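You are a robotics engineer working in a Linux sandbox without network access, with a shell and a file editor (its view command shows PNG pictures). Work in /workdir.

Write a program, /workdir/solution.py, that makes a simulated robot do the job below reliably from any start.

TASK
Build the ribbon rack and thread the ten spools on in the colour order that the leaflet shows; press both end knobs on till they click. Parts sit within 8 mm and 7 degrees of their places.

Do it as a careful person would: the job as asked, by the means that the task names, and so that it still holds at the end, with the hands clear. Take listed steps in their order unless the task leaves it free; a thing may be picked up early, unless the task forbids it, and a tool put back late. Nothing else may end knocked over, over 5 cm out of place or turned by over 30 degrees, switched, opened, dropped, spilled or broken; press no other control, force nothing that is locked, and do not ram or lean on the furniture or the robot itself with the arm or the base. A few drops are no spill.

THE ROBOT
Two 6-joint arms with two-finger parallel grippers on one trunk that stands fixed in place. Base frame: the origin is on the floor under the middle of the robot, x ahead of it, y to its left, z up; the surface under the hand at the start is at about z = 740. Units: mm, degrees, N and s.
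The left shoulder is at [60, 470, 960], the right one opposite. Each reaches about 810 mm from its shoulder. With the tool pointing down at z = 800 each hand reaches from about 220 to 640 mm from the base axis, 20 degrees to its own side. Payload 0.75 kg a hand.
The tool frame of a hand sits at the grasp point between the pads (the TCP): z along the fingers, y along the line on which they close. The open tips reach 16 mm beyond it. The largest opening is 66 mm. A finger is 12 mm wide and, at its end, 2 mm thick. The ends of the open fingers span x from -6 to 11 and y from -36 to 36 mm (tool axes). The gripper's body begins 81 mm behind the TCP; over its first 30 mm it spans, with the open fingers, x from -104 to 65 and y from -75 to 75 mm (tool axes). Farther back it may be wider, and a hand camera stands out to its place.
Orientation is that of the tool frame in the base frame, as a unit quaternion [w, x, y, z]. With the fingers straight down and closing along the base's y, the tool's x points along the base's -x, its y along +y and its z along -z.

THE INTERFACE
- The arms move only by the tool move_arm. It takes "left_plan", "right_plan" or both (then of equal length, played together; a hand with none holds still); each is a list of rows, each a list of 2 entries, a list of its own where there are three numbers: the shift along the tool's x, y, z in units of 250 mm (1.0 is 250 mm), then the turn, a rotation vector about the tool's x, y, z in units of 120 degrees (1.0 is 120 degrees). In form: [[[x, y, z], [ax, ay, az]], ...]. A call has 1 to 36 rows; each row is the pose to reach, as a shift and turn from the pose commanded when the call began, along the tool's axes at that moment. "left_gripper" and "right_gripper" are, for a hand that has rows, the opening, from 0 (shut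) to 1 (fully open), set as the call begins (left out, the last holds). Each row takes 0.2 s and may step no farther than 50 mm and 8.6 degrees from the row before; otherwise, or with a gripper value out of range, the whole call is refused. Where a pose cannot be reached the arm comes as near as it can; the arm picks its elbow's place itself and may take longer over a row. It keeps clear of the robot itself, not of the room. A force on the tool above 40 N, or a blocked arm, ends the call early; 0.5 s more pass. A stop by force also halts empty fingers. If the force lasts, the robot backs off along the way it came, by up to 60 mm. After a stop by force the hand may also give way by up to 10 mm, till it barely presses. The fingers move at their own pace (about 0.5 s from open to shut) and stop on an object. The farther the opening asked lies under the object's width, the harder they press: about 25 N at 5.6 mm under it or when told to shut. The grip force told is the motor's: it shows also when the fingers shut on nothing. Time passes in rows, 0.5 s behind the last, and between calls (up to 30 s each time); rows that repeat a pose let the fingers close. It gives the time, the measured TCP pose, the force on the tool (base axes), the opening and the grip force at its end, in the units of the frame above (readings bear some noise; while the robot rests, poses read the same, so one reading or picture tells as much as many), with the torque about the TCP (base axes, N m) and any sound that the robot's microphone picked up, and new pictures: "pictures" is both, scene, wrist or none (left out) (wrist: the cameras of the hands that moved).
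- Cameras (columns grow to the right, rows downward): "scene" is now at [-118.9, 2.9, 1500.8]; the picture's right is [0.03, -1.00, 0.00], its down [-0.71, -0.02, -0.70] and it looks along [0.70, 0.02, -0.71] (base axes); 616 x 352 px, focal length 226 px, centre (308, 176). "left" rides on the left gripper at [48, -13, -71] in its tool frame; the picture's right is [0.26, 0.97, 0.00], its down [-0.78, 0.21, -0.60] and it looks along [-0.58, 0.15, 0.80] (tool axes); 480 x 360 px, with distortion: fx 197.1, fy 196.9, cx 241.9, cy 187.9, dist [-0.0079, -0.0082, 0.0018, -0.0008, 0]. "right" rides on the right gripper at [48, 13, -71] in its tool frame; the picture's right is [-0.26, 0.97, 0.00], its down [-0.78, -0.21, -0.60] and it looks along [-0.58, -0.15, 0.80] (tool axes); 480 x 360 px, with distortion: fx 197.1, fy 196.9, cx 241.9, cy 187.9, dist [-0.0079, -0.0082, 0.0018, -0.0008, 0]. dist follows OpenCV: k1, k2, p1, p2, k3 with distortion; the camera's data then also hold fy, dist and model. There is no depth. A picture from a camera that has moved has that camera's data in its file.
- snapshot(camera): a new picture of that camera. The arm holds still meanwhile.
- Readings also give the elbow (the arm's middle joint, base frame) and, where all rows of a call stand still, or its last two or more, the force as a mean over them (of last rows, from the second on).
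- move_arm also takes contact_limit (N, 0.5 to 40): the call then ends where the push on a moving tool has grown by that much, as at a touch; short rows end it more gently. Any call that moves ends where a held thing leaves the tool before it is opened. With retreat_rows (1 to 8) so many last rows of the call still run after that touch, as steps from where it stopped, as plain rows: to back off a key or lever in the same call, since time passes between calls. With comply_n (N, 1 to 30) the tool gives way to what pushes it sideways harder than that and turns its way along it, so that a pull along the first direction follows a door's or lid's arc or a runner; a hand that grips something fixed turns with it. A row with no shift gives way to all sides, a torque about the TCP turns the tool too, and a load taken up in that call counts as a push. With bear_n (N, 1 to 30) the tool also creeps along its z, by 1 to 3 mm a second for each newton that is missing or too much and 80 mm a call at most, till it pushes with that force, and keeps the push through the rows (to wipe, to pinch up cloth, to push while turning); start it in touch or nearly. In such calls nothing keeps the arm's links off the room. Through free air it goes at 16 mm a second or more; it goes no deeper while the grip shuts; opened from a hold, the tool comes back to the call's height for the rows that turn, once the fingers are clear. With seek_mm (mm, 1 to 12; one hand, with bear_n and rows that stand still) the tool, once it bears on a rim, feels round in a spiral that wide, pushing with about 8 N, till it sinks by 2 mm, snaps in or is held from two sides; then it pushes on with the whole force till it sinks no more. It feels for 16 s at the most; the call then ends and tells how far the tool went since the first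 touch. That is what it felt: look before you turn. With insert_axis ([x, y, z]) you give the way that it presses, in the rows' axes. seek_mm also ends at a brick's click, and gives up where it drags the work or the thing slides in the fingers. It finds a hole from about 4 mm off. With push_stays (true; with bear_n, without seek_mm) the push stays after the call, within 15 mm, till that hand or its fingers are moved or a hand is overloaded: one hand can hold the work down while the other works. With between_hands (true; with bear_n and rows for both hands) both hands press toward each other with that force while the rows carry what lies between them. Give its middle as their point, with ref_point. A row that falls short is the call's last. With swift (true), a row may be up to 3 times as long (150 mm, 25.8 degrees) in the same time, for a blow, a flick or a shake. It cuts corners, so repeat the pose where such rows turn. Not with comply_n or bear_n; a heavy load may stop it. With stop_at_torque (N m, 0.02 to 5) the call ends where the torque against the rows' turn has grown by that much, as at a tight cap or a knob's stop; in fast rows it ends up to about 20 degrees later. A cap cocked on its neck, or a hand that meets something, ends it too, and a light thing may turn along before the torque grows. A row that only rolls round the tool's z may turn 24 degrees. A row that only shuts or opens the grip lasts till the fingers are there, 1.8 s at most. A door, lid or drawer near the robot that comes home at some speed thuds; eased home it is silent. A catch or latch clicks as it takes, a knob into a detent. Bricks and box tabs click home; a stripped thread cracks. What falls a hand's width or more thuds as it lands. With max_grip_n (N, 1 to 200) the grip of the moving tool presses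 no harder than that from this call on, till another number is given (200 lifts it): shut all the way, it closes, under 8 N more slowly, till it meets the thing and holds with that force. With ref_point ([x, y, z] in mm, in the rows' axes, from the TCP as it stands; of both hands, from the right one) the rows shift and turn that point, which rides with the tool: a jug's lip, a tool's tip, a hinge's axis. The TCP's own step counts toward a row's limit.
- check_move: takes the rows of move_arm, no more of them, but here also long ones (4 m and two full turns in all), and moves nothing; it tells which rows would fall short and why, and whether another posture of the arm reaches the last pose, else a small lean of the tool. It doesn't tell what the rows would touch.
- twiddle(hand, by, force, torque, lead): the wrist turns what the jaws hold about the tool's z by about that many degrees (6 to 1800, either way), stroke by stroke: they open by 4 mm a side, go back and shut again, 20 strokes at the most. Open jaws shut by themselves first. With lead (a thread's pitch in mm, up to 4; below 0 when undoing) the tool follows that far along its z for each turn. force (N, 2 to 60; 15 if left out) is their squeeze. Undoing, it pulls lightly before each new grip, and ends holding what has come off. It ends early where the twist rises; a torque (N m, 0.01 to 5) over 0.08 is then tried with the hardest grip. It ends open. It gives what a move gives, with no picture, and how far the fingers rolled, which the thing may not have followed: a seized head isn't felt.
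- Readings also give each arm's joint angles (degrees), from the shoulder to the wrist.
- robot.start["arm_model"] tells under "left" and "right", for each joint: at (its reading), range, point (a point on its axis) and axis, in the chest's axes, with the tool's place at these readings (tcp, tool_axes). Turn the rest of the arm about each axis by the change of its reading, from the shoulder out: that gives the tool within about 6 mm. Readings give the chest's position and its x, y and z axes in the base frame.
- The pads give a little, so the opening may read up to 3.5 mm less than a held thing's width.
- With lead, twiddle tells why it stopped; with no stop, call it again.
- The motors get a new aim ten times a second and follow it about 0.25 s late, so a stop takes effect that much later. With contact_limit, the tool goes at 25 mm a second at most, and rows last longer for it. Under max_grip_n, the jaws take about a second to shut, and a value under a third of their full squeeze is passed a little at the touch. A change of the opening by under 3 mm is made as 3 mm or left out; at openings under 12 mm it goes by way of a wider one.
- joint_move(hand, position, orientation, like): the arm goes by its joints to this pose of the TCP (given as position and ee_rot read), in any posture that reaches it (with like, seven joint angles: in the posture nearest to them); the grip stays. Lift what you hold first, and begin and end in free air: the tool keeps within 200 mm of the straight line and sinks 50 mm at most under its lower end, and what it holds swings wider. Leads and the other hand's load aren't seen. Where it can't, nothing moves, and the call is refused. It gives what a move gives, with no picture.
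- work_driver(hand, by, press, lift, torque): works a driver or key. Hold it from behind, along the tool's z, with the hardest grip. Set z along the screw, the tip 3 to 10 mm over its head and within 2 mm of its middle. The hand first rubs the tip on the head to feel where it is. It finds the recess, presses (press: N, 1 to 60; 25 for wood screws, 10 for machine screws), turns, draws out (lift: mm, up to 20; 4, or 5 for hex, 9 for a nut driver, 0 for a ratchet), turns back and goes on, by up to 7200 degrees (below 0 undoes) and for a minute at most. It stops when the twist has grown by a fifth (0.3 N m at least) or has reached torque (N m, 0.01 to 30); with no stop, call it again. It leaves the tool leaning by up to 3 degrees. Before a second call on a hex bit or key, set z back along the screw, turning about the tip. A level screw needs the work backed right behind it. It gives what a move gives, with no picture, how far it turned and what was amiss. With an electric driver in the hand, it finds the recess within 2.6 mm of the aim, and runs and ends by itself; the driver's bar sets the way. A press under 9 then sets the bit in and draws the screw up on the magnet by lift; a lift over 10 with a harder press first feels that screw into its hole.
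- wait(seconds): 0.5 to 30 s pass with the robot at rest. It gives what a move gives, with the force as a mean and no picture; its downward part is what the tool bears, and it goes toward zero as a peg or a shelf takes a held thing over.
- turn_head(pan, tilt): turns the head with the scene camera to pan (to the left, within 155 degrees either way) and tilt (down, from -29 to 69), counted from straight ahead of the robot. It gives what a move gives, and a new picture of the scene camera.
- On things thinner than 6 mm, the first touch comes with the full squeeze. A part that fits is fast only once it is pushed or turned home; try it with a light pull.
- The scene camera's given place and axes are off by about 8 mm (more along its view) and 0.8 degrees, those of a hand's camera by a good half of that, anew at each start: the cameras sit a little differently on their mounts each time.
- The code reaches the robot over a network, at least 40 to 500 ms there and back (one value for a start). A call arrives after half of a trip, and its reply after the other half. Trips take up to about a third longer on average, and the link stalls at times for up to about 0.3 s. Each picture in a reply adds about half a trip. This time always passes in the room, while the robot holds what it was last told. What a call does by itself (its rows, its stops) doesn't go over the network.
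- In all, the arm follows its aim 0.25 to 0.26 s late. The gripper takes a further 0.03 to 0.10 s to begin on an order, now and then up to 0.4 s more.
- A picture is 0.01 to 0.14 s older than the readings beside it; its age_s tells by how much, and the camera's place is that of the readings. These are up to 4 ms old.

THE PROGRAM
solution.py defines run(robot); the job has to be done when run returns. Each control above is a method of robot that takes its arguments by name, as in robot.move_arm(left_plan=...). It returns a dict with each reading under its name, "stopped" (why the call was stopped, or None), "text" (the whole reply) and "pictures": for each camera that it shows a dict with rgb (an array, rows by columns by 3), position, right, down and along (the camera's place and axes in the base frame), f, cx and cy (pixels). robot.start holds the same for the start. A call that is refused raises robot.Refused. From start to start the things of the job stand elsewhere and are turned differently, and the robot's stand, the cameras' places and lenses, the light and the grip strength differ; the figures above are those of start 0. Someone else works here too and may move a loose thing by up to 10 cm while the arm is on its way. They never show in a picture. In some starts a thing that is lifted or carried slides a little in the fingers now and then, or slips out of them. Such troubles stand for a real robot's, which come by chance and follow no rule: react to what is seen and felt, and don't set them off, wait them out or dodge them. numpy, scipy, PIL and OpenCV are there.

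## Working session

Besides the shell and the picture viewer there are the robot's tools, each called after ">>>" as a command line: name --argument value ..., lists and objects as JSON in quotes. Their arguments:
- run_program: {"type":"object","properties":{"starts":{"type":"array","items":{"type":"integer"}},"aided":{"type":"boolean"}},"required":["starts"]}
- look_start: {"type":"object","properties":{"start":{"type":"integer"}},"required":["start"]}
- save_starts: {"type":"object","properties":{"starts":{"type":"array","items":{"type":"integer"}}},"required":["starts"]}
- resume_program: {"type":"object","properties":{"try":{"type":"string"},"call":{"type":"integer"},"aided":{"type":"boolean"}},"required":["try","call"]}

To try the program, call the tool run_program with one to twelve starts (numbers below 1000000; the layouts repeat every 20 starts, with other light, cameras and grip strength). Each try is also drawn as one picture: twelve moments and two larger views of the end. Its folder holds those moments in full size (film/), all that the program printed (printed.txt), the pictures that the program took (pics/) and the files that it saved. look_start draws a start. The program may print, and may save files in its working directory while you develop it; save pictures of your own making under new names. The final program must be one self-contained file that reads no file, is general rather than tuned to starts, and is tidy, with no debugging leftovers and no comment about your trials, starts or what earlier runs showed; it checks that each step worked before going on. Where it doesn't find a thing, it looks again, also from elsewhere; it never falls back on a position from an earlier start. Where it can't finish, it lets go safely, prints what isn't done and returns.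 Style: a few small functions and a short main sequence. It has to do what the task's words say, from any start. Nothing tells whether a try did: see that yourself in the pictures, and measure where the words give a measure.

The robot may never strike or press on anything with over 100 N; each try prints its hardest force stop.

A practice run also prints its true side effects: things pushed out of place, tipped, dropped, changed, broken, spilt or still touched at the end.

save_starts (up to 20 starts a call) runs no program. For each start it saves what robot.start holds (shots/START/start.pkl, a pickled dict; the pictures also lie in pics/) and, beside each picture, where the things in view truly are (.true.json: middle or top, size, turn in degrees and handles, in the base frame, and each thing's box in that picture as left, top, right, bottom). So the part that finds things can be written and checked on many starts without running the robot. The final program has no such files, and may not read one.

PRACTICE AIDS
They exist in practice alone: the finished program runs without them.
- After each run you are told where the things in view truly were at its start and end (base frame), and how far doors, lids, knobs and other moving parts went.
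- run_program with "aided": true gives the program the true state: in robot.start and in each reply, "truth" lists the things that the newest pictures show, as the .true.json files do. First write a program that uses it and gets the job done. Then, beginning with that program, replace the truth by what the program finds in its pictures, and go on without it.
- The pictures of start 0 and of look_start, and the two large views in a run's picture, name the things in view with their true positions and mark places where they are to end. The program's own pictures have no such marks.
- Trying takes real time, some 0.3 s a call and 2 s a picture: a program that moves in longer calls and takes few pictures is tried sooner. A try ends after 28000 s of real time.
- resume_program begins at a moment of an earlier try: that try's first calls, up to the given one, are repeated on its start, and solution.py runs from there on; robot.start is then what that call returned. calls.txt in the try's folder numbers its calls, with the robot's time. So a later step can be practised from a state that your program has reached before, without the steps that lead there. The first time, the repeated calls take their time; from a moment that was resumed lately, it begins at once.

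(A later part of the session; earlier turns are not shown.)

```bash
cd /workdir; cat src/c_vision.py src/d_arm.py
```

```text
# ---------------------------------------------------------------- pictures

def tint(rgb):
    """Colours as log(red / green), log(blue / green) and log brightness."""
    level = np.log(rgb + 6)
    return np.stack([level[..., 0] - level[..., 1], level[..., 2] - level[..., 1], level.mean(-1)], -1)


def likeness(tints, paint):
    """How well tints suit a paint, from 0 to 1. Darkness counts less, since it may be shade."""
    off = (tints - PAINT_MEAN[paint]) / PAINT_SPREAD[paint]
    off[..., 2] *= np.where(off[..., 2] < 0, .6, 1)
    return np.exp(-(off ** 2).sum(-1) / 3)


def camera_pose(shot):
    T = np.eye(4)
    T[:3, :3] = Rotation.from_matrix(np.transpose([shot["right"], shot["down"], shot["along"]])).as_matrix()
    T[:3, 3] = shot["position"]
    return T


class Picture:
    """One picture with its lens. `camera` is a frame, which carries the camera's colour cast."""
    STEP = 3

    def __init__(self, shot, camera):
        self.camera, self.rgb = camera, shot["rgb"].astype(np.float32)
        self.size = np.array(self.rgb.shape[1::-1])
        self.focal = np.array([shot["f"], shot.get("fy", shot["f"])])
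        self.centre = np.array([shot["cx"], shot["cy"]]) - .5
        self.dist = np.array(shot.get("dist", np.zeros(5)), float)
        self.pose, self.cast = camera.pose, getattr(camera, "cast", None)
        if self.cast is None:
            tints = self.coarse()[1].reshape(-1, 3)
            self.cast = np.median(tints[tints[:, 2] > np.median(tints[:, 2]) - .3], axis=0) - (.02, -.02, .25)

    def project(self, points):
        """The pixels of world points; those behind the camera fall outside the picture."""
        seen = (points - self.pose[:3, 3]) @ self.pose[:3, :3]
        x, y = np.moveaxis(np.clip(seen[..., :2] / np.maximum(seen[..., 2:], 1e-6), -2, 2), -1, 0)
        k1, k2, p1, p2, k3 = self.dist
        r = np.minimum(x * x + y * y, 3)
        radial = 1 + r * (k1 + r * (k2 + r * k3))
        return self.centre + self.focal * np.stack([x * radial + 2 * p1 * x * y + p2 * (r + 2 * x * x),
                                                    y * radial + 2 * p2 * x * y + p1 * (r + 2 * y * y)], -1)

    def inside(self, pixels, border=3):
        return ((pixels > border) & (pixels < self.size - 1 - border)).all(-1)

    def colours(self, pixels):
        if not pixels.size:
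            return np.zeros(pixels.shape[:2] + (3,))
        return cv2.remap(self.rgb, pixels.astype(np.float32), None, cv2.INTER_LINEAR,
                         borderMode=cv2.BORDER_REPLICATE)

    def coarse(self):
        """A thinned grid of pixels: their rays in the world and their tints."""
        pixels = np.stack(np.meshgrid(*[np.arange(1., n, self.STEP) for n in self.size]), -1)
        flat = cv2.undistortPoints(((pixels - self.centre) / self.focal).reshape(-1, 1, 2), np.eye(3), self.dist)
        rays = unit(np.c_[flat[:, 0], np.ones(len(flat))]) @ self.pose[:3, :3].T
        return rays, tint(cv2.blur(self.rgb, (self.STEP, self.STEP))[1::self.STEP, 1::self.STEP])

    def balance(self, bodies):
        """Takes the colour cast from the mat, where enough of it shows."""
        rays, tints = self.coarse()
        paint = render(bodies, self.pose[:3, 3], rays[::7])[1]
        mat = tints.reshape(-1, 3)[::7][paint == PAINT["mat"]]
        if len(mat) > 30:
            self.cast = np.median(mat, axis=0) - PAINT_MEAN[PAINT["mat"]]


class Evidence:
    """What a picture says for poses of one body: colours that nothing else explains, and outlines."""

    def __init__(self, picture, body, others):
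        self.picture, self.body, picture.pose = picture, body, picture.camera.pose
        rays, tints = picture.coarse()
        tints = tints - picture.cast
        depth, paint, _ = (a.reshape(tints.shape[:2]) for a in render(others, picture.pose[:3, 3], rays))
        explained = np.where(paint == PAINT["any"], .3, likeness(tints, paint))
        self.depth, self.gain = depth, np.zeros((len(PAINTS),) + depth.shape)
        for own in np.unique(body.skin[2]):
            self.gain[own] = cv2.GaussianBlur(likeness(tints, own) - explained, (0, 0), .6)
        smooth = cv2.GaussianBlur(np.log(picture.rgb + 20), (0, 0), .8)
        slope = cv2.Sobel(smooth, -1, 1, 0) + 1j * cv2.Sobel(smooth, -1, 0, 1)
        grain = (slope ** 2).sum(-1) / ((abs(slope) ** 2).sum(-1) + .05)
        self.grain = cv2.GaussianBlur(grain.real, (0, 0), 1) + 1j * cv2.GaussianBlur(grain.imag, (0, 0), 1)

    def sample(self, points):
        """Pixels of points, their cells in the thinned grid, and whether they are in sight."""
        exact = self.picture.project(points)
        pixels = np.clip(exact, 0, self.picture.size - 2)
        cells = tuple(np.moveaxis((pixels[..., ::-1] + .5) // Picture.STEP, -1, 0).astype(int))
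        near = norm(points - self.picture.pose[:3, 3], axis=-1) < self.depth[cells] + 10
        return pixels, cells, near & self.picture.inside(exact)

    def colour(self, poses, every=1):
        """The gain in colour and the area in sight, both as shares of the area that faces the camera."""
        points, normals, paints = (column[::every] for column in self.body.skin)
        points = placed(poses, points)
        area = np.maximum(np.sum((self.picture.pose[:3, 3] - points) @ poses[:, :3, :3] * normals, -1), 0)
        area /= area.sum(-1, keepdims=True) + 1e-9
        _, cells, seen = self.sample(points)
        return (area * seen * self.gain[(paints,) + cells]).sum(-1), (area * seen).sum(-1)

    def outline(self, poses, every=1):
        """How well the picture's edges run along those of the body, from -1 to 1."""
        eye = placed(inv(poses[0]), self.picture.pose[None, :3, 3])[0]
        points, tangents = (np.vstack(a) for a in zip(*[shape.edges(eye) for shape in self.body.model]))
        some = np.linspace(0, len(points) - 1, 140 // every).astype(int)
        pixels, _, seen = self.sample(placed(poses, points[some]))
        run = unit(self.picture.project(placed(poses, points[some] + tangents[some] / 10)) - pixels) @ (1, 1j)
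        grain = self.grain[tuple(np.moveaxis(pixels[..., ::-1] + .5, -1, 0).astype(int))]
        return (-(grain * run.conj() ** 2).real * seen).mean(-1)


def merit(evidences, poses, every=1):
    """What several pictures say for each pose, by the part of the body that they show."""
    total, sight = 0, .7
    for evidence in evidences:
        gain, seen = evidence.colour(poses, every)
        total, sight = total + gain + evidence.outline(poses, every), sight + seen
    return total / sight


def climb(score, cov, count=200, rounds=9):
    """The step that scores best within a Gaussian doubt, by the cross-entropy method."""
    random = np.random.default_rng(0)
    values, vectors = np.linalg.eigh(cov)
    scale = vectors * np.sqrt(np.maximum(values, 0))
    mean, shape = np.zeros(len(cov)), 1.5 * np.eye(len(cov))
    for _ in range(rounds):
        draws = random.multivariate_normal(mean, shape, count)
        best = draws[np.argsort(.002 * (draws ** 2).sum(1) - score(draws @ scale.T))[:count // 8]]
        mean, shape = best.mean(0), .8 * np.cov(best.T) + .2 * shape
    return scale @ mean


# ---------------------------------------------------------------- fitting edges

class Edges:
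    """The samples of model edges that a picture should show, and the picture's edge beside each."""
    CREASED, WEIGHTS = [PAINT["white"], PAINT["wood"]], (2, 2, .35)

    def __init__(self, picture, bodies, wanted):
        self.picture, self.wanted, eye = picture, wanted, picture.pose[:3, 3]
        found = []
        for k, body in enumerate(wanted):
            T = body.pose
            points, tangents = (np.vstack(a) for a in zip(*[s.edges((eye - T[:3, 3]) @ T[:3, :3]) for s in body.shapes]))
            found.append((np.full(len(points), k), points, placed(T, points), tangents @ T[:3, :3].T))
        owner, local, points, tangents = (np.concatenate(column) for column in zip(*found))
        rays = unit(points - eye)
        across = np.cross(rays, tangents)
        keep = picture.inside(picture.project(points), 5) & (norm(across, axis=1) > .12)
        owner, local, points, rays, across = owner[keep], local[keep], points[keep], rays[keep], unit(across[keep])
        beside = unit(rays + np.array([-1.4, -.15, .15, 1.4])[:, None, None] * across / picture.focal[0])
        reach, paint, face = (a.reshape(4, -1) for a in render(bodies, eye, beside.reshape(-1, 3)))
        keep = (reach[1:3].max(0) > norm(points - eye, axis=1) - .6) & (paint != PAINT["hand"]).all(0)
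        hands = [body for body in bodies if body.shapes[0].paint == PAINT["hand"]]
        for side in (-6, 6):
            keep &= np.isinf(render(hands, eye, unit(rays + side * across / picture.focal[0]))[0])
        keep &= (paint[0] == paint[1]) & (paint[2] == paint[3])
        contrast = norm((PAINT_MEAN[paint[0]] - PAINT_MEAN[paint[3]]) * self.WEIGHTS, axis=1) > .15
        keep &= np.where(paint[0] == paint[3], (face[0] != face[3]) & np.isin(paint[0], self.CREASED),
                         contrast | (paint[0] * paint[3] == PAINT["any"]))
        self.outward = np.sign(np.minimum(reach[3, keep], 1e4) - np.minimum(reach[0, keep], 1e4)) * (paint[0] != paint[3])[keep]
        self.owner, self.local, self.paints = owner[keep], local[keep], paint[::3, keep, None]
        self.pixels = picture.project(points[keep])
        run = unit(picture.project(points[keep] + np.cross(across[keep], rays[keep]) / 10) - self.pixels)
        self.normals = run[:, ::-1] * (-1, 1)

    def match(self, reach):
        """Looks up to `reach` pixels to each side of each sample for an edge between the right colours."""
        offsets = np.arange(-21, 22) / 2
        line = self.pixels[:, None] + offsets[:, None] * self.normals[:, None]
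        run = self.normals[:, None, ::-1] * (1, -1)
        rgb = np.mean([self.picture.colours(line + k * run) for k in (-.8, 0, .8)], axis=0)
        tints, offsets = tint(rgb) - self.picture.cast, offsets[4:-4]
        steep = norm(rgb[:, 6:-2] - rgb[:, 2:-6], axis=2)
        before, after = self.paints
        change = tints[:, 8:] - tints[:, :-8]
        due = unit((PAINT_MEAN[after] - PAINT_MEAN[before]) * self.WEIGHTS)
        known = (before != after) & (before * after != 0)
        fit = np.where(known, np.maximum((unit(change * self.WEIGHTS) * due).sum(2), 0), 1)
        fit *= np.tanh(norm(change * (2, 2, 1), axis=2) / .4) * np.exp(-.5 * (offsets / reach[:, None]) ** 2)
        fit *= (.25 + likeness(tints[:, :-8], before)) * (.25 + likeness(tints[:, 8:], after))
        peaks = (steep[:, 1:-1] >= steep[:, :-2]) & (steep[:, 1:-1] > np.maximum(steep[:, 2:], 6))
        fit = fit[:, 1:-1] * peaks * (abs(offsets[1:-1]) <= reach[:, None])
        rows, best = np.arange(len(fit)), fit.argmax(1)
        left, top, right = (steep[rows, best + k] for k in range(3))
        shift = offsets[best + 1] + np.clip(.25 * (left - right) / np.minimum(left - 2 * top + right, -1e-6), -1, 1)
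        self.found = self.pixels + shift[:, None] * self.normals
        self.weights = np.where(fit[rows, best] > .08, np.minimum(fit[rows, best], 1), 0)

    def linear(self, k, body):
        """For one body's samples: which they are, their pixels per world twist, and how far off each lies."""
        own = np.flatnonzero(self.owner == k)
        points = placed(body.pose, self.local[own])
        pixels = self.picture.project(points + np.vstack([np.zeros(3), .01 * np.eye(3)])[:, None])
        slope = 100 * ((pixels[1:] - pixels[0]) * self.normals[own]).sum(-1).T
        return own, np.c_[slope, np.cross(points, slope)], ((self.found[own] - pixels[0]) * self.normals[own]).sum(1)


class Fit:
    """One update of the filter by one picture. `agreement` tells for each body how many of its edge
    samples were due in the picture and which share of them was found."""

    def __init__(self, belief, picture):
        self.belief, self.picture, self.before = belief, picture, belief.save()
        self.state, self.cov, self.agreement = np.zeros(len(belief.cov)), belief.cov.copy(), {}

    def move(self, state):
        self.belief.restore(self.before)
        self.belief.correct(state)
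        self.state, self.picture.pose = state, self.picture.camera.pose

    def doubt(self, body):
        """How many pixels the body may lie from where it is drawn."""
        points = placed(body.pose, body.skin[0][::5])
        points = points[self.picture.inside(self.picture.project(points), -20)]
        J = self.belief.jacobian(body) - self.belief.jacobian(self.picture.camera)
        moves = np.dstack([np.zeros((len(points), 1, 1)) + np.eye(3), np.cross(points[:, None], np.eye(3))])
        mm = np.sqrt(np.einsum("nij,jk,nik->n", moves, J @ self.cov @ J.T, moves))
        pixels = mm / norm(points - self.picture.pose[:3, 3], axis=1) * self.picture.focal[0]
        return np.median(pixels) if len(points) else 0

    def search(self, body):
        """Brings a body near its place in the picture, from wherever the doubt allows."""
        others = [other for other in self.belief.bodies() if not other.rides_on(body)]
        evidence = Evidence(self.picture, body, others)
        J = self.belief.relative(body, self.picture.camera)
        cov = J @ self.cov @ J.T
        step = climb(lambda steps: merit([evidence], body.pose @ stepped(steps)), cov)
        self.move(self.state + self.cov @ J.T @ solve(cov + 1e-6 * np.eye(6), step))

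    def solve(self, edges, scale, ignored=()):
        """One Gauss-Newton step toward the matched edges."""
        prior = self.belief.cov
        information, pull = np.zeros_like(prior), np.zeros(len(prior))
        camera = self.belief.jacobian(self.picture.camera)
        for k, body in enumerate(edges.wanted):
            own, rows, miss = edges.linear(k, body)
            weights = edges.weights[own] / (1 + (miss / scale[own]) ** 2) ** 1.5
            if body not in ignored:
                self.agreement[body] = len(own), np.sum((weights > 0) & (abs(miss) < 1)) / max(len(own), 1)
            if len(own) > 5 and body not in ignored:
                weights *= 4 / (1 + weights.sum() / 50)
                J = self.belief.jacobian(body) - camera
                swell = weights * edges.outward[own]  # blur may widen or narrow the whole outline
                weighted = rows.T * weights - np.outer(rows.T @ swell, swell) / (swell @ edges.outward[own] + 10)
                information += J.T @ weighted @ rows @ J
                pull += J.T @ weighted @ miss
        cov = solve(np.eye(len(prior)) + prior @ information, prior)
        self.cov = (cov + cov.T) / 2
        self.move(self.cov @ (pull + information @ self.state))

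    def refine(self, wanted):
        """Fits some bodies by their edges. Those that the picture doesn't bear out are left as they were."""
        doubts = np.clip([2.5 * self.doubt(body) for body in wanted], 3, 8)
        for share in (1, .6, .3):
            edges = Edges(self.picture, self.belief.bodies(), wanted)
            reach = np.maximum(share * doubts, 2)[edges.owner]
            edges.match(reach)
            for sharpness in (2, 3, 4):
                self.solve(edges, reach / sharpness)
        self.solve(edges, reach / 3, [body for body in wanted if self.agreement[body][1] < .4])

    def run(self, kit, parts):
        """Works out the update and leaves the belief as it was."""
        if self.doubt(kit) > 4:
            self.search(kit)
            self.picture.balance(self.belief.bodies())
            self.refine([kit, parts[0]])
        for part in parts:
            if self.doubt(part) > 5:
                self.search(part)
        self.refine([kit] + parts)
        self.judge()
        self.result = self.state
        self.move(0 * self.state)
        return self

    def apply(self):
        self.move(self.result)
        self.belief.cov = self.cov
        return self

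    def tally(self, part):
        """How many samples were due, and how many were found, on a part and on all that rides on it."""
        return sum(np.array([count, count * share]) for body, (count, share) in self.agreement.items() if body.rides_on(part))

    def judge(self):
        """Sorts the bodies that should show clearly into those that are there and those that are not."""
        bodies = self.belief.bodies()
        rays, tints = self.picture.coarse()
        _, paint, face = render(bodies, self.picture.pose[:3, 3], rays)
        alike = likeness(tints.reshape(-1, 3) - self.picture.cast, paint)
        self.present, self.absent, self.colour = set(), set(), {}
        for body, (count, share) in self.agreement.items():
            cells = (face // 100 == bodies.index(body)) & (paint != PAINT["any"])
            if count >= 15 and cells.sum() >= 10:
                self.colour[body] = colour = alike[cells].mean()
                if share >= .4 and colour > .35:
                    self.present.add(body)
                elif share < .3 or colour < .25:
                    self.absent.add(body)


# ---------------------------------------------------------------- the arms

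UPPER_ARM, FOREARM, WRIST = np.array([59.55, 0, 299.95]), 300, 199.75
JOINT_AXES = np.array([Z, Y, Y, X, Y, X])
LINKS = [np.eye(4), np.eye(4), pose(UPPER_ARM, -90 * Y), np.eye(4), pose(FOREARM * X), np.eye(4)]
TOOL = pose(WRIST * X, 90 * Y)
LOWEST, HIGHEST = np.array([(-100, -50, 24, -168, 14, -168), (100, 66, 150, 168, 110, 168)])
LEVERS = np.array([9, 9, 6, 2.5, 3.5, 1.5])  # about how many mm a degree of each joint counts for
STIFFNESS = np.array([1.35, 4.5, 5, 1.1, 1.2, 1.2])  # N m a degree
FOREARM_SHAPES = [box("hand", (-50, 345), around(0, 45), around(0, 45), None)]
OPEN = 66


class Failure(Exception):
    """A step did not work out."""


def chain(angles):
    """The frames of the six joints and of the tool, seen from the shoulder."""
    frames, T = [], np.eye(4)
    for link, axis, turn in zip(LINKS, JOINT_AXES, np.moveaxis(angles, -1, 0)):
        T = T @ link @ turned(axis, turn)
        frames.append(T)
    return frames + [T @ TOOL]


def joint_angles(T):
    """The inverse of chain, elbow up and wrist bent forward. Too far a pose gets a straight elbow."""
    T = T @ inv(TOOL)
    x, y, z = np.moveaxis(T[..., :3, 3], -1, 0)
    upper, offset = norm(UPPER_ARM), np.arctan2(*UPPER_ARM[::2])
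    span = np.minimum(norm(T[..., :3, 3], axis=-1), upper + FOREARM - 1e-6)
    rise = np.arccos(np.clip((upper ** 2 + span ** 2 - FOREARM ** 2) / (2 * upper * span), -1, 1))
    bend = np.arccos(np.clip((span ** 2 - upper ** 2 - FOREARM ** 2) / (2 * upper * FOREARM), -1, 1))
    arm = np.degrees([np.arctan2(y, x), np.arctan2(np.hypot(x, y), z) - rise - offset, bend + offset])
    W = inv(turned(Z, arm[0]) @ turned(Y, arm[1] + arm[2] - 90)) @ T
    wrist = [np.arctan2(W[..., 1, 0], -W[..., 2, 0]), np.arccos(np.clip(W[..., 0, 0], -1, 1)),
             np.arctan2(W[..., 0, 1], W[..., 0, 2])]
    return np.moveaxis(np.concatenate([arm, np.degrees(wrist)]), 0, -1)


def strain(angles):
    """0 for an easy posture, growing toward the joints' limits and infinite beyond them."""
    room = np.minimum(angles - LOWEST, HIGHEST - angles)
    return np.where(room.min(-1) < 0, np.inf, (np.maximum(1 - room / (10, 8, 25, 30, 20, 20), 0) ** 2).sum(-1))


def between(A, B, count):
    """Poses on the straight way from A to B, without A."""
    return A @ stepped(np.linspace(0, 1, count + 1)[1:, None] * gap(B, A))


def friction(angles, direction):
    """How far each joint's command is expected to lie ahead of the joint, while it moves one way."""
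    load = norm(chain(angles)[4][..., :2, 3], axis=-1, keepdims=True) / 400 - 1
    return ((0, -.95, -.4, 0, 0, 0) + load * (0, -.75, -.4, 0, 0, 0)
            + direction * ((.3, .65, .4, .15, .15, .22) + load * (.1, .75, .3, 0, 0, 0)))


class Joints(Frame):
    """The tool where the joints place it. The filter corrects the joints' zeros."""

    def __init__(self, name, parent):
        super().__init__(name, parent)
        self.angles, self.zeros = np.zeros((2, 6))

    def twists(self):
        frames = self.parent.pose @ self.frames
        return np.transpose([twists(T)[:, 3:] @ axis for T, axis in zip(frames, JOINT_AXES)])

    def correct(self, step):
        self.zeros = self.zeros + step
        self.frames = np.array(chain(self.angles + self.zeros))
        self.local = self.frames[-1]


class Arm:
    """One arm: its frames in the belief, and moves that make up for the friction of its joints."""
    PLAY = spread(.7, .25)

    def __init__(self, robot, side, belief):
        self.robot, self.side, self.belief = robot, side, belief
        model, chest = robot.start["arm_model"][side], np.array(robot.start["chest position"])
        self.origin = pose(chest + model["point"][1])
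        self.shoulder = belief.add(Frame(side + " shoulder", None, self.origin), spread(4, .3))
        self.joints = belief.add(Joints(side + " joints", self.shoulder), (1, 1, 1, 2.5, 3, 4))
        self.tool = belief.add(Frame(side + " hand", self.joints), self.PLAY)
        mount = inv(self.read_pose(robot.start)) @ camera_pose(robot.start["pictures"][side])
        self.camera = belief.add(Frame(side + " camera", self.tool, mount), spread(2, .45))
        self.camera.cast = self.held = self.other = None
        self.learned, self.direction = np.zeros((3, 6)), np.zeros(6, int)
        self.read(robot.start)
        self.command = self.aim = self.angles

    @property
    def angles(self):
        return self.joints.angles

    def read_pose(self, reply):
        turn = Rotation.from_quat(np.roll(reply[self.side + "_ee_rot"], -1)).as_rotvec(degrees=True)
        return pose(reply[self.side + "_position"], turn)

    def read(self, reply):
        angles = joint_angles(inv(self.origin) @ self.read_pose(reply))
        keep = np.exp(-norm((angles - self.angles) * LEVERS) / 300 - .005)
        self.tool.correct((keep - 1) * gap(self.tool.local, np.eye(4)))
        self.belief.loosen(self.tool, self.PLAY * np.sqrt(1 - keep ** 2), keep)
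        self.joints.angles = angles
        self.joints.correct(0)
        self.opening, self.force = reply[self.side + "_opening"], np.array(reply[self.side + "_contact_force"])
        self.tool.shapes, self.shot = hand_shapes(round(self.opening)), reply["pictures"].get(self.side)

    def call(self, control, **arguments):
        try:
            reply = getattr(self.robot, control)(**arguments)
        except self.robot.Refused as refusal:
            raise Failure(f"the robot refused a move: {refusal}") from None
        for arm in (self, self.other):
            arm.read(reply)
        return reply

    def holds(self, width):
        return width - 5 < self.opening < width + 2.5

    def angles_for(self, T):
        """The joint readings at which the tool truly stands at T."""
        return joint_angles(inv(self.shoulder.pose) @ T @ inv(self.tool.local)) - self.joints.zeros

    def pose_at(self, angles):
        return self.shoulder.pose @ chain(angles + self.joints.zeros)[-1] @ self.tool.local

    def forearm(self):
        return Frame("forearm", self.shoulder, self.joints.frames[3], FOREARM_SHAPES)

    def synchronise(self):
        """Commands the present posture outright, so that the commanded pose is known."""
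        T = self.origin @ chain(self.angles)[-1]
        self.command = self.aim = self.angles
        self.call("joint_move", hand=self.side, position=T[:3, 3].tolist(),
                  orientation=np.roll(Rotation.from_matrix(T[:3, :3]).as_quat(), 1).tolist())

    def commands(self, path):
        """The path with each joint's friction added, by the way in which that joint is moving."""
        lag, last, commands = self.command - self.angles, self.angles, []
        self.moved = np.zeros(6, bool)
        for angles in path:
            moving = abs(angles - last) * LEVERS > .45
            self.direction = np.where(moving, np.sign(angles - last), self.direction).astype(int)
            self.moved |= moving
            ahead = friction(angles, self.direction) + self.learned[self.direction, range(6)]
            lag, last = np.where(self.moved, ahead, lag), np.where(moving, angles, last)
            commands.append(last + lag)
        return commands

    def rows(self, commands):
        """Joint commands as rows of a plan, which count from the present command."""
        steps = [gap(T, chain(self.command)[-1]) for T in chain(np.array(commands))[-1]]
        return {self.side + "_plan": [[(step[:3] / 250).tolist(), (step[3:] / 120).tolist()] for step in steps]}

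    def done(self, reply, command):
        """Whether a call went to its end. If not, the robot now holds the measured posture."""
        complete = not reply["stopped"] and "out of reach" not in reply["text"]
        self.command = command if complete else self.angles
        return complete

    def send(self, commands, opening=None, look=False):
        """Plays joint commands, with more rows between them where the steps are long."""
        rows = [self.command]
        for command in commands:
            step = gap(chain(command)[-1], chain(rows[-1])[-1])
            rows += list(np.linspace(rows[-1], command, int(max(norm(step[:3]) / 46, norm(step[3:]) / 8)) + 2)[1:])
        options = {} if opening is None else {self.side + "_gripper": float(np.clip(opening / OPEN, 0, 1))}
        for first in range(1, len(rows), 36):
            some = rows[first:first + 36]
            if look and first + 36 >= len(rows):
                options["pictures"] = "wrist"
            complete = self.done(self.call("move_arm", **self.rows(some), **options), some[-1])
            if self.held and self.opening < self.width / 2:
                raise Failure(f"the {self.held.name} slipped out of the fingers")
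            if not complete:
                return False
        return True

    def follow(self, path, free=True, **options):
        """Goes along postures. In free air, it learns the friction from where it ends."""
        self.aim = path[-1]
        arrived = self.send(self.commands(path), **options)
        if arrived and free:
            surprise = np.clip(self.aim - self.angles, -.7, .7) * self.moved
            self.learned[self.direction, range(6)] += (.4, .4, .4, .25, .25, .25) * surprise
        return arrived

    def settle(self, tolerance=1., point=np.zeros(3)):
        """Corrects what the last move left over, until a point of the tool's frame is where it should be."""
        for _ in range(3):
            miss = gap(chain(self.angles)[-1] @ pose(point), chain(self.aim)[-1] @ pose(point))
            if max(norm(miss[:3]), 1.2 * norm(miss[3:])) < tolerance or not self.follow([self.aim]):
                break

    def leaning(self, force, point, angles):
        """Commands that raise the tool's push at a world point to a force, in a given posture."""
        moves = self.joints.twists()
        lean = np.degrees(force @ (moves[:3] + np.cross(moves[3:].T, point).T)) / 1000 / STIFFNESS
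        goal = angles + lean + friction(angles, np.tanh(lean / .3)) + self.learned.mean(0)
        self.direction[:], self.aim = 0, angles
        return np.linspace(self.command, goal, 5)[[1, 2, 3, 4, 4, 4]]

    def press(self, force, point):
        return self.send(self.leaning(force, point, self.angles))

    def relax(self):
        """Takes all push off the joints."""
        return self.send(self.leaning(0 * X, 0 * X, self.angles)[:4])

    def line(self, T, pace=25):
        """The postures of a straight move to T, at `pace` mm a row."""
        step = gap(T, self.tool.pose)
        return self.angles_for(between(self.tool.pose, T, int(max(norm(step[:3]), 4 * norm(step[3:])) / pace) + 1))

    def glide(self, postures, pace=40):
        """The postures of a move by the joints through some postures, eased at both ends."""
        corners = np.array([self.angles, *postures])
        way = np.r_[0, np.cumsum(norm(np.diff(corners, axis=0) * np.maximum(LEVERS, 4.5), axis=1) + 1e-6)]
        share = np.linspace(0, 1, int(1.3 * way[-1] / pace) + 2)[1:]
        along = way[-1] * (share - .1 * np.sin(2 * np.pi * share))
        return np.transpose([np.interp(along, way, joint) for joint in corners.T])


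def together(commands):
    """Plays joint commands of both arms in one call, and returns what was heard meanwhile."""
    first, second = commands
    reply = first.call("move_arm", **first.rows(commands[first]), **second.rows(commands[second]))
    for arm in commands:
        arm.done(reply, commands[arm][-1])
    return str(reply.get("heard", ""))
```

```bash
cd /workdir; cat src/e_parts.py src/f_bench.py
```

```text
# ---------------------------------------------------------------- parts and their grips

DOWN = turned(Y, 180)
HALF_TURNS = pose(turn=180 * np.array([0 * X, Z, X, Y]))
ROLLS = turned(Y, np.arange(0, 360, 15))
TIP = FINGER[0][0]


class Part(Frame):
    """A body with its ways to look the same, to lie on a flat top and to be gripped.
    A part whose place is not known has no shapes. `threaded` lists the spools on a rod."""

    def __init__(self, name, parent, local, shapes, symmetries=(), rests=(0 * X,), grips=()):
        super().__init__(name, parent, local, shapes)
        self.corners = np.vstack([shape.corners for shape in shapes])
        size = np.ptp(self.corners, axis=0)
        self.skin = skin(shapes, np.sqrt(size @ np.roll(size, 1) / 130))
        self.model, self.symmetries, self.rests, self.threaded = shapes, np.array(symmetries), rests, []
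        self.grips, self.widths, self.costs = (np.array([grip[k] for grip in grips]) for k in range(3))

    def correct(self, step):
        """A round part is never turned about its own axis, since no picture can tell that turn."""
        super().correct(step * (1, 1, 1, 1, len(self.symmetries) < len(ROLLS), 1))

    def middle(self):
        return placed(self.pose, self.skin[0]).mean(0)


def grip(place, heading, pitch, depth):
    """A tool pose from above, turned by `heading`, pitched about the line on which the fingers close,
    with the tips `depth` beyond a place."""
    return pose(place, heading * Z) @ DOWN @ turned(Y, pitch) @ pose((depth - TIP) * Z)


def drum_grips(y, width, headings, depths, lean=75):
    return [(grip(y * Y, heading, pitch, depth), width, (pitch / lean) ** 2 + (max(depths) - depth) / 10)
            for heading in headings for pitch in range(-lean, lean + 1, 15) for depth in depths]


def make_upright(kit):
    grips = [(grip((0, 0, 72), 0, pitch, 14), 42, (pitch / 40) ** 2) for pitch in range(-50, 51, 10)]
    return Part("upright", kit, pose(UPRIGHT_HOME), upright_shapes(), HALF_TURNS[:2], grips=grips)


def make_tie(kit):
    faces = [(grip((x, 0, z), 0, pitch, 0), 7.6, (pitch / 70) ** 2 + abs(x) / 50 + (z + 4) / 30)
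             for x in (-28, -12, -6, 0, 6, 12, 28) for z in (-4, 5) for pitch in range(-60, 61, 10)]
    edges = [(turned(X, 90) @ grip(x * X, 0, pitch, 2), 32, 2 + (pitch / 40) ** 2)
             for x in (-30, 0, 30) for pitch in range(-45, 46, 15)]
    return Part("tie bar", kit, pose(TIE_HOME), tie_shapes(), HALF_TURNS, [0 * X, 90 * X], faces + edges)


def make_rod(kit, home):
    grips = drum_grips(-42, 11, (-90,), (7, 11), 30)  # from here the hand's camera sees both ends
    return Part("rod", kit, pose(home), rod_shapes(), ROLLS, [2.2 * X], grips)


def make_knob(kit, home):
    sides = drum_grips(0, 24, (90, -90), (3, 8)) + drum_grips(-3, 24, (90, -90), (3, 8))
    ends = [(grip(0 * X, heading, 0, depth), 2 * KNOB_HALF, .5 - depth / 20) for heading in (0, 180) for depth in (3, 8)]
    return Part("knob", kit, pose(home), knob_shapes(), ROLLS, [0 * X, 90 * X, -90 * X], sides + ends)


def make_spool(kit, colour):
    symmetries = np.concatenate([ROLLS, HALF_TURNS[1] @ ROLLS])
    faces = [(grip(10 * Z, 0, 0, 4), SPOOL_WIDTH, 1)]
    return Part(colour + " spool", kit, pose((*SPOOL_HOMES[colour], 23.4)), spool_shapes(colour), symmetries,
                [0 * X, 90 * X], drum_grips(0, 47, (90,), (7, 13)) + faces)


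@functools.cache
def hand_points(opening):
    """Points all over the hand, closer together on the fingers."""
    shapes = hand_shapes(opening)
    pitches = [24] * 4 + [6, 14] * 2
    return np.vstack([points for shape, pitch in zip(shapes, pitches)
                      for points in (shape.corners, skin([shape], pitch)[0])])


def clearance(bodies, poses, points, far=25):
    """For each pose: how near points that ride on it come to the bodies, up to `far`."""
    world = placed(poses, points).reshape(-1, 3)
    nearest = np.full(len(poses), float(far))
    for body in bodies:
        T = body.pose
        corners = placed(T, np.vstack([shape.corners for shape in body.shapes]))
        near = np.flatnonzero(world[:, 2] < corners[:, 2].max() + far)
        near = near[(abs(world[near, :2] - (corners.max(0) + corners.min(0))[:2] / 2)
                     < np.ptp(corners, axis=0)[:2] / 2 + far).all(1)]
        local = (world[near] - T[:3, 3]) @ T[:3, :3]
        for shape in body.shapes:
            close = ((local > shape.corners.min(0) - far) & (local < shape.corners.max(0) + far)).all(1)
            np.minimum.at(nearest, near[close] // len(points), shape.distance(local[close]))
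    return nearest


def crowding(room):
    """The cost of passing something at this distance."""
    return np.where(room < .3, np.inf, 3 * np.maximum(1 - room / 9, 0) ** 2 + .3 * (1 - room / 25))


# ---------------------------------------------------------------- the bench

FLAT = spread((1, 1, .02), (.02, .02, .4))  # the doubt about a thing that may have slid a little
SLIP = spread((4, .4, 4), (.7, 4, .7))  # the same about a thing that slid between the fingers
HOVER = 70
PARKED = np.array([0, -15, 105, 0, 85, 0.])
OVERVIEW = [(-100, -270, 0), (60, -250, 0), (-130, -60, 0), (-100, 150, 0), (60, 120, 0)]


def back(mm):
    return pose(-mm * Z)


def best(cost):
    if not np.isfinite(cost).any():
        raise Failure("no hand reaches there")
    return np.unravel_index(cost.argmin(), cost.shape) if cost.ndim > 1 else cost.argmin()


class Bench:
    """The robot, the kit and what is known about them."""

    def __init__(self, robot):
        self.robot, self.belief, self.pictures = robot, Belief(), []
        self.arms = [Arm(robot, side, self.belief) for side in ("left", "right")]
        self.left, self.right = self.arms
        self.left.other, self.right.other = self.right, self.left
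        self.kit = Part("kit", None, pose((0, 0, TABLE_HEIGHT + MAT_THICKNESS)), kit_shapes() + base_shapes())
        self.belief.add(self.kit, spread(0, 0)).shapes = kit_shapes()
        self.base = Part("base", self.kit, np.eye(4), base_shapes())
        self.room = Frame("room", self.kit, shapes=room_shapes())
        self.upright, self.tie = make_upright(self.kit), make_tie(self.kit)
        self.rods = [make_rod(self.kit, home) for home in ROD_HOMES]
        self.knobs = [make_knob(self.kit, home) for home in KNOB_HOMES]
        self.spools = {colour: make_spool(self.kit, colour) for colour in SPOOL_HOMES}
        self.parts = [self.base, self.upright, self.tie, *self.rods, *self.knobs, *self.spools.values()]
        for part in self.parts:
            self.belief.add(part, spread(1, (1, .01, 1)))
        self.belief.loosen(self.base, FLAT, keep=0)
        self.upright.shapes = self.tie.shapes = ()

    def at(self, *place):
        """A point of the kit's frame in the world."""
        return (self.kit.pose @ (*place, 1))[:3]

    # Seeing

    def jumps(self):
        """The parts that may have moved at a stroke, each with how far and along which axes."""
        held = [(arm.held, SLIP, arm.tool.pose) for arm in self.arms if arm.held]
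        return held + [(self.base, 4 * FLAT, self.base.pose @ pose(-60 * Y))]

    def observe(self, shot, camera):
        """Updates the belief from a picture. Where a part fits it badly, a jump of that part is tried."""
        picture, parts = Picture(shot, camera), [part for part in self.parts if part.shapes]
        fit = Fit(self.belief, picture).run(self.kit, parts)
        for part, doubt, axes in self.jumps():
            due, found = fit.tally(part)
            if due >= 12 and found < .72 * due:
                before = self.belief.cov.copy()
                self.belief.loosen(part, doubt, axes=axes)
                trial = Fit(self.belief, picture).run(self.kit, parts)
                now_due, now_found = trial.tally(part)
                if now_found > max(found + 4, max(found / due + .12, .45) * now_due):
                    fit = trial
                else:
                    self.belief.cov = before
        fit.apply()
        if self.kit in fit.present:
            picture.balance(self.belief.bodies())
            camera.cast = picture.cast
            from_kit = inv(self.kit.pose)
            picture.camera = Frame(camera.name, self.kit, from_kit @ picture.pose)
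            picture.hands = [Frame("hand", self.kit, from_kit @ arm.tool.pose, arm.tool.shapes) for arm in self.arms]
            self.pictures = self.pictures[-4:] + [picture]
        return fit

    def look(self, arm):
        if not arm.shot:
            arm.send([arm.command], look=True)
        shot, arm.shot = arm.shot, None
        if arm.held:
            self.belief.loosen(arm.held, SLIP / 12, axes=arm.tool.pose)
        return self.observe(shot, arm.camera)

    def find_kit(self):
        """Finds the mat with its base in a picture of the head's camera."""
        shot = self.robot.turn_head(pan=0, tilt=55)["pictures"]["scene"]
        camera = self.belief.add(Frame("head camera", None, camera_pose(shot)), spread((7, 7, 12), .8))
        evidence = Evidence(Picture(shot, camera), self.kit, [arm.tool for arm in self.arms])
        grid = np.array(list(itertools.product(range(350, 750, 20), range(-200, 500, 20), [self.kit.pose[2, 3]])))
        poses = np.concatenate([pose(grid, yaw * Z) for yaw in (-12, 0, 12)])
        self.belief.put(self.kit, poses[evidence.colour(poses)[0].argmax()], spread((10, 10, 2), (.2, .2, 5)))
        return self.observe(shot, camera)

    def view(self, arm, target, distance, unlike, room=20, subject=None):
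        """Takes a picture of a point from about this far, along a line unlike some others, which it adds to them."""
        sight = unit(arm.camera.local[:3, :3] @ (0, -.25, 1))
        turns = np.array(list(itertools.product(range(0, 360, 20), range(-60, 51, 10), range(-40, 41, 20), (1, 1.35, 1.8))))
        poses = turned(Z, turns[:, 0]) @ turned(Y, 180 + turns[:, 1]) @ turned(X, turns[:, 2])
        poses = pose(target) @ poses @ pose(-arm.camera.local[:3, 3] - distance * turns[:, 3:] * sight)
        lines, angles = poses[:, :3, :3] @ sight, arm.angles_for(poses)
        cost = (angle(lines, -Z) / 45) ** 2 + 2 * np.log(turns[:, 3]) + norm(angles - arm.angles, axis=1) / 250
        cost += sum(2 * np.exp(-(angle(lines, line) / 30) ** 2) for line in unlike)
        cost += 2 * (render(self.obstacles(arm, [subject]), target, -lines)[0] < distance)
        few = np.argsort(cost + strain(angles))[:500]
        k = few[best(cost[few] + self.cost(arm, poses[few], OPEN, margin=room))]
        unlike.append(lines[k])
        self.travel(arm, angles[k], opening=None if arm.held else OPEN, look=True)
        return self.look(arm)

    def nearer(self, point):
        """The arm that is better placed to look at a point."""
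        return min(self.arms, key=lambda arm: norm(arm.origin[:3, 3] - point) + 150 * bool(arm.held))

    def scan(self, spots):
        """Takes pictures of some points from well above whatever may stand there."""
        lines = []
        for spot in spots:
            arm = self.nearer(spot)
            self.park(arm.other)
            self.view(arm, spot, 300, lines, room=90)

    def sees(self, part, arm):
        """Whether a part shows where it is believed to be, in one of two close views."""
        lines = []
        return any(part in self.view(arm, part.middle(), 170, lines, subject=part).present for _ in range(2))

    def locate(self, part, middle, radius):
        """The likeliest pose of a part that lies near a point, and what the latest pictures say for it."""
        others = [body for body in [self.kit] + self.parts if body.shapes and not body.rides_on(part)]
        evidences = [Evidence(picture, part, others + picture.hands) for picture in self.pictures]
        random = np.random.default_rng(len(self.pictures))
        places = np.c_[middle[:2] + random.uniform(-radius, radius, (120 * radius, 2)), np.zeros(120 * radius)]
        kit = placed(inv(self.kit.pose), places)
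        places[:, 2] = self.at(0, 0, 0)[2] - MAT_THICKNESS * ~within(kit, MAT)
        places[:, 2] += BASE_TOP * (self.base in others) * within(placed(inv(self.base.pose), places), BASE)
        poses = []
        for rest in part.rests:
            lift = -placed(pose(turn=rest), part.corners)[:, 2].min()
            poses.append(pose(places + lift * Z, np.outer(random.uniform(0, 360, len(places)), Z)) @ pose(turn=rest))
        poses = np.concatenate(poses)
        for count, every, jitter in ((4000, 23, 4), (600, 7, 2.5), (150, 3, 1.5), (150, 1, 1), (150, 1, .5)):
            poses = poses[np.argsort(-merit(evidences, poses, every))[:count]]
            steps = random.normal(size=(3, count, 6)) * spread(jitter, (jitter / 5, jitter / 5, jitter))
            shaken = pose(poses[:, :3, 3] + steps[..., :3], steps[..., 3:]) @ pose(-poses[:, :3, 3]) @ poses
            poses = np.concatenate([poses, *shaken])
        merits = merit(evidences, poses)
        return poses[merits.argmax()], merits.max()

    def lose(self, part):
        """Notes that a part is no longer where it was."""
        self.belief.attach(part, self.kit)
        part.shapes, self.pictures = (), []
        for rod in self.rods:
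            rod.threaded = [spool for spool in rod.threaded if spool is not part]

    def find(self, part):
        """Looks for a lost part around where it was, then all over the mat."""
        middle = np.r_[part.middle()[:2], self.at(0, 0, 10)[2]]
        everywhere = [self.at(*spot) for spot in OVERVIEW]
        for spots, radius in (([] if self.pictures else [middle] * 2, 170), ([middle] * 3, 170), (everywhere, 450)):
            self.scan(spots)
            T, score = self.locate(part, middle, radius)
            if score > .2:
                part.shapes = part.model
                self.belief.put(part, T, spread(3, 3))
                self.park(self.nearer(part.middle()).other)
                if self.sees(part, self.nearer(part.middle())):
                    return
                part.shapes = ()
        self.belief.put(part, pose(middle), spread(3, 3))
        raise Failure(f"the {part.name} is nowhere to be seen")

    def confirm(self, part):
        """Makes sure that a part is where it is believed to be. Tells whether the last move's picture was enough."""
        arm = next((arm for arm in self.arms if arm.shot), self.nearer(part.middle()))
        if part in self.look(arm).present:
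            return True
        if not self.sees(part, arm):
            self.lose(part)
            raise Failure(f"the {part.name} is not where it should be")
        return False

    def touched(self):
        """Allows for the rack having been pushed a little."""
        self.belief.loosen(self.base, FLAT, axes=self.base.pose @ pose(-60 * Y))
        self.belief.loosen(self.kit, FLAT / 4)
        if self.upright.parent is self.base:
            self.belief.loosen(self.upright, spread(0, (.3, 0, 0)))

    # Moving

    def obstacles(self, arm, ignore=()):
        bodies = [body for body in self.belief.bodies() if body not in (arm.tool, arm.held, *ignore)]
        return [self.room] + bodies + [arm.other.forearm()] * (arm.other.tool in bodies)

    def cost(self, arm, poses, opening=None, ignore=(), margin=0):
        """How bad each tool pose is for the joints and for the hand's room; infinite where it can't be."""
        cost = strain(arm.angles_for(poses))
        good = np.isfinite(cost)
        points = hand_points(round(arm.opening if opening is None else opening))
        cost[good] += crowding(clearance(self.obstacles(arm, ignore), poses[good], points, 25 + margin) - margin)
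        return cost

    def travel(self, arm, goal, **options):
        """Moves to a posture by the joints, over whatever is in the way."""
        points = hand_points(round(max(arm.opening, options.get("opening") or 0)))
        if arm.held:
            points = np.vstack([points, placed(arm.held.local, arm.held.skin[0])])
        start, up = arm.angles, np.array([0, -1, 0, 0, 0, 0])
        routes = [[start + first * up, goal + last * up, goal]
                  for first, last in itertools.product((0, 6, 14, 28), repeat=2)]
        routes += [[np.r_[start[0], PARKED[1:3], start[3:]], np.r_[goal[0], PARKED[1:3], goal[3:]], goal + 10 * up, goal]]
        costs = []
        for route in routes:
            path = arm.glide(route, 20)
            room = clearance(self.obstacles(arm), arm.pose_at(path), points)
            ends = np.minimum(room[0] + .3 * norm((path - start) * LEVERS, axis=1),
                              room[-1] + .3 * norm((path - goal) * LEVERS, axis=1))
            costs.append(len(path) + 8 * np.maximum(np.minimum(ends, 20) - room, 0).max() + 1e4 * (room < np.minimum(ends, 4)).any())
            if costs[-1] == len(path) and len(costs) == 1:
                break
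        if min(costs) > 1e4:
            raise Failure("no free way")
        if not arm.follow(arm.glide(routes[np.argmin(costs)]), **options):
            raise Failure("the arm was stopped on its way")

    def back_off(self, arm):
        """Takes a hand out of a tight place by the freest of a few straight moves."""
        ways = [back(HOVER), inv(arm.tool.pose) @ pose(HOVER * Z) @ arm.tool.pose]
        paths = [between(arm.tool.pose, arm.tool.pose @ way, 7) for way in ways]
        rooms = [clearance(self.obstacles(arm), path, hand_points(round(arm.opening))).sum()
                 - 100 * np.isinf(strain(arm.angles_for(path))).sum() for path in paths]
        if min(rooms) < 7 * 25:
            arm.follow(arm.angles_for(paths[np.argmax(rooms)]), free=False)

    def park(self, arm):
        if abs(arm.angles - PARKED).max() > 3:
            self.travel(arm, PARKED)

    def slide(self, arm, T, pace=15, **options):
        """Moves the tool straight to a pose through free air."""
        if not arm.follow(arm.line(T, pace), **options):
            raise Failure("the arm was stopped on its way")
```

```bash
cd /workdir; cat src/g_handling.py src/z_main.py
```

```text
# ---------------------------------------------------------------- picking and handing over

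HANDOVER = 4  # what a handover costs beside a poor posture or a tight fit
SPARE = 18  # how much wider than a part the fingers are before they shut on it


def leaning_cost(tools):
    return (angle(tools[..., :3, 2], -Z) / 70) ** 4


def grip_costs(bench, arm, part, poses, spare, ignore):
    """The cost of each grip (columns) in each of a part's symmetric stances (rows), over some poses
    of the part. At the last of these the hand also has to come or go."""
    tools = [T @ part.symmetries[:, None] @ part.grips for T in poses]
    cost = leaning_cost(tools[-1])
    for T, weight in [(T, 1 / len(tools)) for T in tools] + [(tools[-1] @ back(mm), .3) for mm in (HOVER / 2, HOVER)]:
        cost[cost > 8] = np.inf
        for width in np.unique(part.widths):
            good = np.isfinite(cost) & (part.widths == width)
            cost[good] += weight * bench.cost(arm, T[good], min(width + spare, OPEN), ignore)
    return cost


def placing_costs(bench, arm, part, goals):
    """What each grip costs for bringing a part to some poses."""
    cost = grip_costs(bench, arm, part, goals, 10, [part, arm.other.tool]).min(0) if goals else np.inf
    return part.costs + np.minimum(cost, 3 * HANDOVER)


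def second_grips(part, hold, width, costs):
    """The cost of each stance and grip while another hand has the part by `hold`."""
    cost = np.tile(np.where(costs < costs.min() + 3, costs, np.inf), (len(part.symmetries), 1))
    holds = part.symmetries[:, None] @ part.grips
    cost[angle(holds[..., :3, 2], hold[:3, 2]) < 60] = np.inf
    first = [Frame("hand", None, hold, hand_shapes(round(opening))) for opening in (width, width + 10)]
    for mm, own in itertools.product((0, 20), np.unique(part.widths)):
        good = np.isfinite(cost) & (part.widths == own)
        for opening, hand in ((min(own + SPARE, OPEN), first[0]), (own, first[1])):
            cost[good] += crowding(clearance([hand], holds[good] @ back(mm), hand_points(round(opening))) - 2) / 2
    return cost


def choose(bench, part, goals):
    """The hand, its pose on the part and the part's width there that best suit picking and placing."""
    placing = {arm: placing_costs(bench, arm, part, goals) for arm in bench.arms}
    options = []
    for arm in bench.arms:
        take = grip_costs(bench, arm, part, [pose(40 * Z) @ part.pose, part.pose], SPARE, [arm.other.tool])
        options += [(take[:, k].min() + placing[arm][k], take[:, k].min() + part.costs[k], arm,
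                     part.symmetries[take[:, k].argmin()] @ part.grips[k], part.widths[k]) for k in range(len(part.grips))]
    totals, takes = np.transpose([option[:2] for option in options])
    for k in np.argsort(takes)[:16]:
        arm, hold, width = options[k][2:]
        if takes[k] + HANDOVER + placing[arm.other].min() < totals.min():
            totals[k] = min(totals[k], takes[k] + HANDOVER + second_grips(part, hold, width, placing[arm.other]).min())
    return options[best(totals)][2:]


def grasp(bench, arm, part, hold, width):
    """Shuts the fingers on a part, coming from the place above its grip."""
    bench.slide(arm, part.pose @ hold @ back(22), opening=width + SPARE, look=True)
    bench.look(arm)
    bench.slide(arm, part.pose @ hold @ back(4), 10)
    arm.settle(2)
    bench.slide(arm, part.pose @ hold, 5)
    arm.settle(1.3)
    arm.send([arm.command] * 3, opening=0)
    if not arm.holds(width):
        arm.send([arm.command] * 3, opening=width + SPARE)
        bench.belief.loosen(part, spread(3, 5))
        raise Failure(f"the fingers missed the {part.name}")
    bench.belief.attach(part, arm.tool)
    bench.belief.loosen(part, spread((.7, 2, .7), (1.5, .7, 1.5)), axes=arm.tool.pose)
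    arm.held, arm.width = part, width


def let_go(bench, arm):
    """Opens the fingers and draws the hand back."""
    arm.held = None
    arm.send([arm.command] * 2, opening=arm.width + 14)
    bench.slide(arm, arm.tool.pose @ back(HOVER), look=True)


def pick(bench, part, goals):
    arm, hold, width = choose(bench, part, goals)
    bench.park(arm.other)
    hover = hold @ back(HOVER)
    bench.travel(arm, arm.angles_for(part.pose @ hover), opening=OPEN, look=True)
    if not bench.confirm(part):
        bench.travel(arm, arm.angles_for(part.pose @ hover))
    grasp(bench, arm, part, hold, width)
    bench.slide(arm, pose(45 * Z) @ arm.tool.pose, 10, look=True)
    bench.look(arm)
    return arm


def meeting(bench, giver, holds, costs):
    """The pose of the held part at which the other hand best takes it, and which of some holds it uses."""
    taker, part = giver.other, giver.held
    places = np.array(list(itertools.product((300, 370, 440), (-60, 0, 60), (900, 950))))
    poses = pose(np.resize(places, (5400, 3)), Rotation.random(5400, random_state=0).as_rotvec(degrees=True))
    tools = {giver: poses @ inv(part.local) + 0 * holds[:, None], taker: poses @ holds[:, None]}
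    stations = [(arm, T @ back(mm)) for arm, T in tools.items() for mm in (0, HOVER)]
    cost = costs[:, None] + sum(strain(arm.angles_for(T)) + leaning_cost(T) / 8 for arm, T in stations) / 2
    few = np.unravel_index(np.argsort(cost, axis=None)[:200], cost.shape)
    k = best(cost[few] + sum(bench.cost(arm, T[few], OPEN, [part, arm.other.tool], 10) for arm, T in stations))
    return poses[few[1][k]], few[0][k]


def hand_over(bench, giver, goals):
    """Passes the held part to the other hand, by the grip that is best for bringing it to some poses."""
    taker, part = giver.other, giver.held
    cost = second_grips(part, inv(part.local), giver.width, placing_costs(bench, taker, part, goals))
    stances, grips = np.unravel_index(np.argsort(cost, axis=None)[:12], cost.shape)
    holds = part.symmetries[stances] @ part.grips[grips]
    T, k = meeting(bench, giver, holds, cost[stances, grips])
    bench.park(taker)
    bench.travel(giver, giver.angles_for(tool_for(giver, T)), look=True)
    bench.look(giver)
    bench.travel(taker, taker.angles_for(part.pose @ holds[k] @ back(HOVER)), opening=OPEN, look=True)
    bench.look(taker)
    grasp(bench, taker, part, holds[k], part.widths[grips[k]])
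    let_go(bench, giver)
    bench.belief.loosen(part, spread(1.5, 3))
    bench.park(giver)
    bench.look(taker)
    return taker


def tool_for(arm, T):
    """Where the tool has to be for its part to be at T."""
    return T @ inv(arm.held.local)


def stance_costs(bench, arm, goals):
    """What it costs to bring the held part to some poses, in each of its symmetric stances."""
    tools = [tool_for(arm, T @ arm.held.symmetries) for T in goals]
    cost = sum(bench.cost(arm, T, arm.width + 10, [arm.other.tool]) for T in tools) / len(tools)
    return cost + .3 * bench.cost(arm, tools[-1] @ back(HOVER), arm.width + 10, [arm.other.tool]) + leaning_cost(tools[-1])


def bring(bench, part, goals):
    """Brings a part to the first of some poses, in a hand that can take it on through the others."""
    arm = next((arm for arm in bench.arms if arm.held is part), None) or pick(bench, part, goals)
    cost = stance_costs(bench, arm, goals)
    for _ in range(2):
        if cost.min() > HANDOVER and cost.min() > HANDOVER + placing_costs(bench, arm.other, part, goals).min():
            arm = hand_over(bench, arm, goals)
            cost = stance_costs(bench, arm, goals)
    bench.park(arm.other)
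    bench.travel(arm, arm.angles_for(tool_for(arm, goals[0] @ part.symmetries[best(cost)])), look=True)
    bench.look(arm)
    return arm


def put_down(bench, arm):
    """Lays the held part on a free spot of the mat."""
    part = arm.held
    spots = np.array(list(itertools.product(*[np.linspace(low + 40, high - 40, 9) for low, high in MAT], [0])))
    poses = np.concatenate([pose(turn=rest) @ part.symmetries for rest in part.rests])
    poses = pose(np.outer(3 - placed(poses, part.corners)[..., 2].min(1), Z)) @ poses
    poses = (bench.kit.pose @ pose(spots)[:, None] @ poses).reshape(-1, 4, 4)
    cost = leaning_cost(tool_for(arm, poses)) + strain(arm.angles_for(tool_for(arm, poses)))
    few = np.argsort(cost)[:300]
    cost = cost[few] + bench.cost(arm, tool_for(arm, poses[few]), arm.width + 14)
    T = tool_for(arm, poses[few[best(cost + crowding(clearance(bench.obstacles(arm), poses[few], part.skin[0])))]])
    bench.travel(arm, arm.angles_for(pose(40 * Z) @ T))
    bench.slide(arm, pose(-2 * Z) @ T, 8)
    bench.belief.attach(part, bench.kit)
    let_go(bench, arm)


# ---------------------------------------------------------------- the job

def survey(bench):
    """Finds the kit and calibrates both arms on it."""
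    for arm in bench.arms:
        arm.synchronise()
        arm.follow(arm.glide([PARKED]))
    bench.find_kit()
    for arm, spots in ((bench.right, [(-90, -200), (-20, -270), (-100, -230)]),
                       (bench.left, [(-60, -20), (-90, 130), (30, 140), (-20, 170)])):
        bench.park(arm.other)
        bench.pictures, lines = [], []
        for spot in spots:
            fit = bench.view(arm, bench.at(*spot, 10), 310, lines, room=90)
        if bench.kit not in fit.present:
            raise Failure("the kit is not to be seen")


def recover(bench):
    """After a failure: notes what has left the fingers, and takes both hands out of the way."""
    for arm in bench.arms:
        if arm.held and not arm.holds(arm.width):
            bench.lose(arm.held)
            arm.held = None
        arm.relax()
        bench.back_off(arm)
    bench.touched()


def attempt(bench, step, *arguments):
    """Tries a step a few times, each after finding whatever has gone astray."""
    for left in reversed(range(5)):
        try:
            for part in bench.parts:
                if not part.shapes and step is not survey:
                    bench.find(part)
            return step(bench, *arguments)
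        except Failure as failure:
            recover(bench)
            if not left:
                raise
            print(f"Trying again: {failure}.")


def leaflet(bench):
    """The steps in their order: what each is called, its function and that function's arguments."""
    far, near = bench.rods
    steps = [("finding the kit", survey), ("upright", fit_upright),
             ("far rod", fit_rod, far, HOLES[1]), ("near rod", fit_rod, near, HOLES[0])]
    for colours in COLOUR_ORDER:
        steps += [(colour + " spool", fit_spool, rod, bench.spools[colour]) for rod, colour in zip((near, far), colours)]
    steps += [("tie bar", fit_tie), ("far knob", fit_knob, far, bench.knobs[0]), ("near knob", fit_knob, near, bench.knobs[1])]
    return steps


def clear_hands(bench):
    for arm in bench.arms:
        try:
            if arm.held:
                put_down(bench, arm)
            bench.park(arm)
        except Failure as failure:
            print(f"The {arm.side} hand is not clear: {failure}.")


def run(robot):
    bench = Bench(robot)
    steps = leaflet(bench)
    try:
        while steps:
            attempt(bench, *steps[0][1:])
            steps.pop(0)
        print("The rack is built.")
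    except Failure as failure:
        print(f"Stopped, since {failure}. Not done: {', '.join(step[0] for step in steps)}.")
    clear_hands(bench)
```

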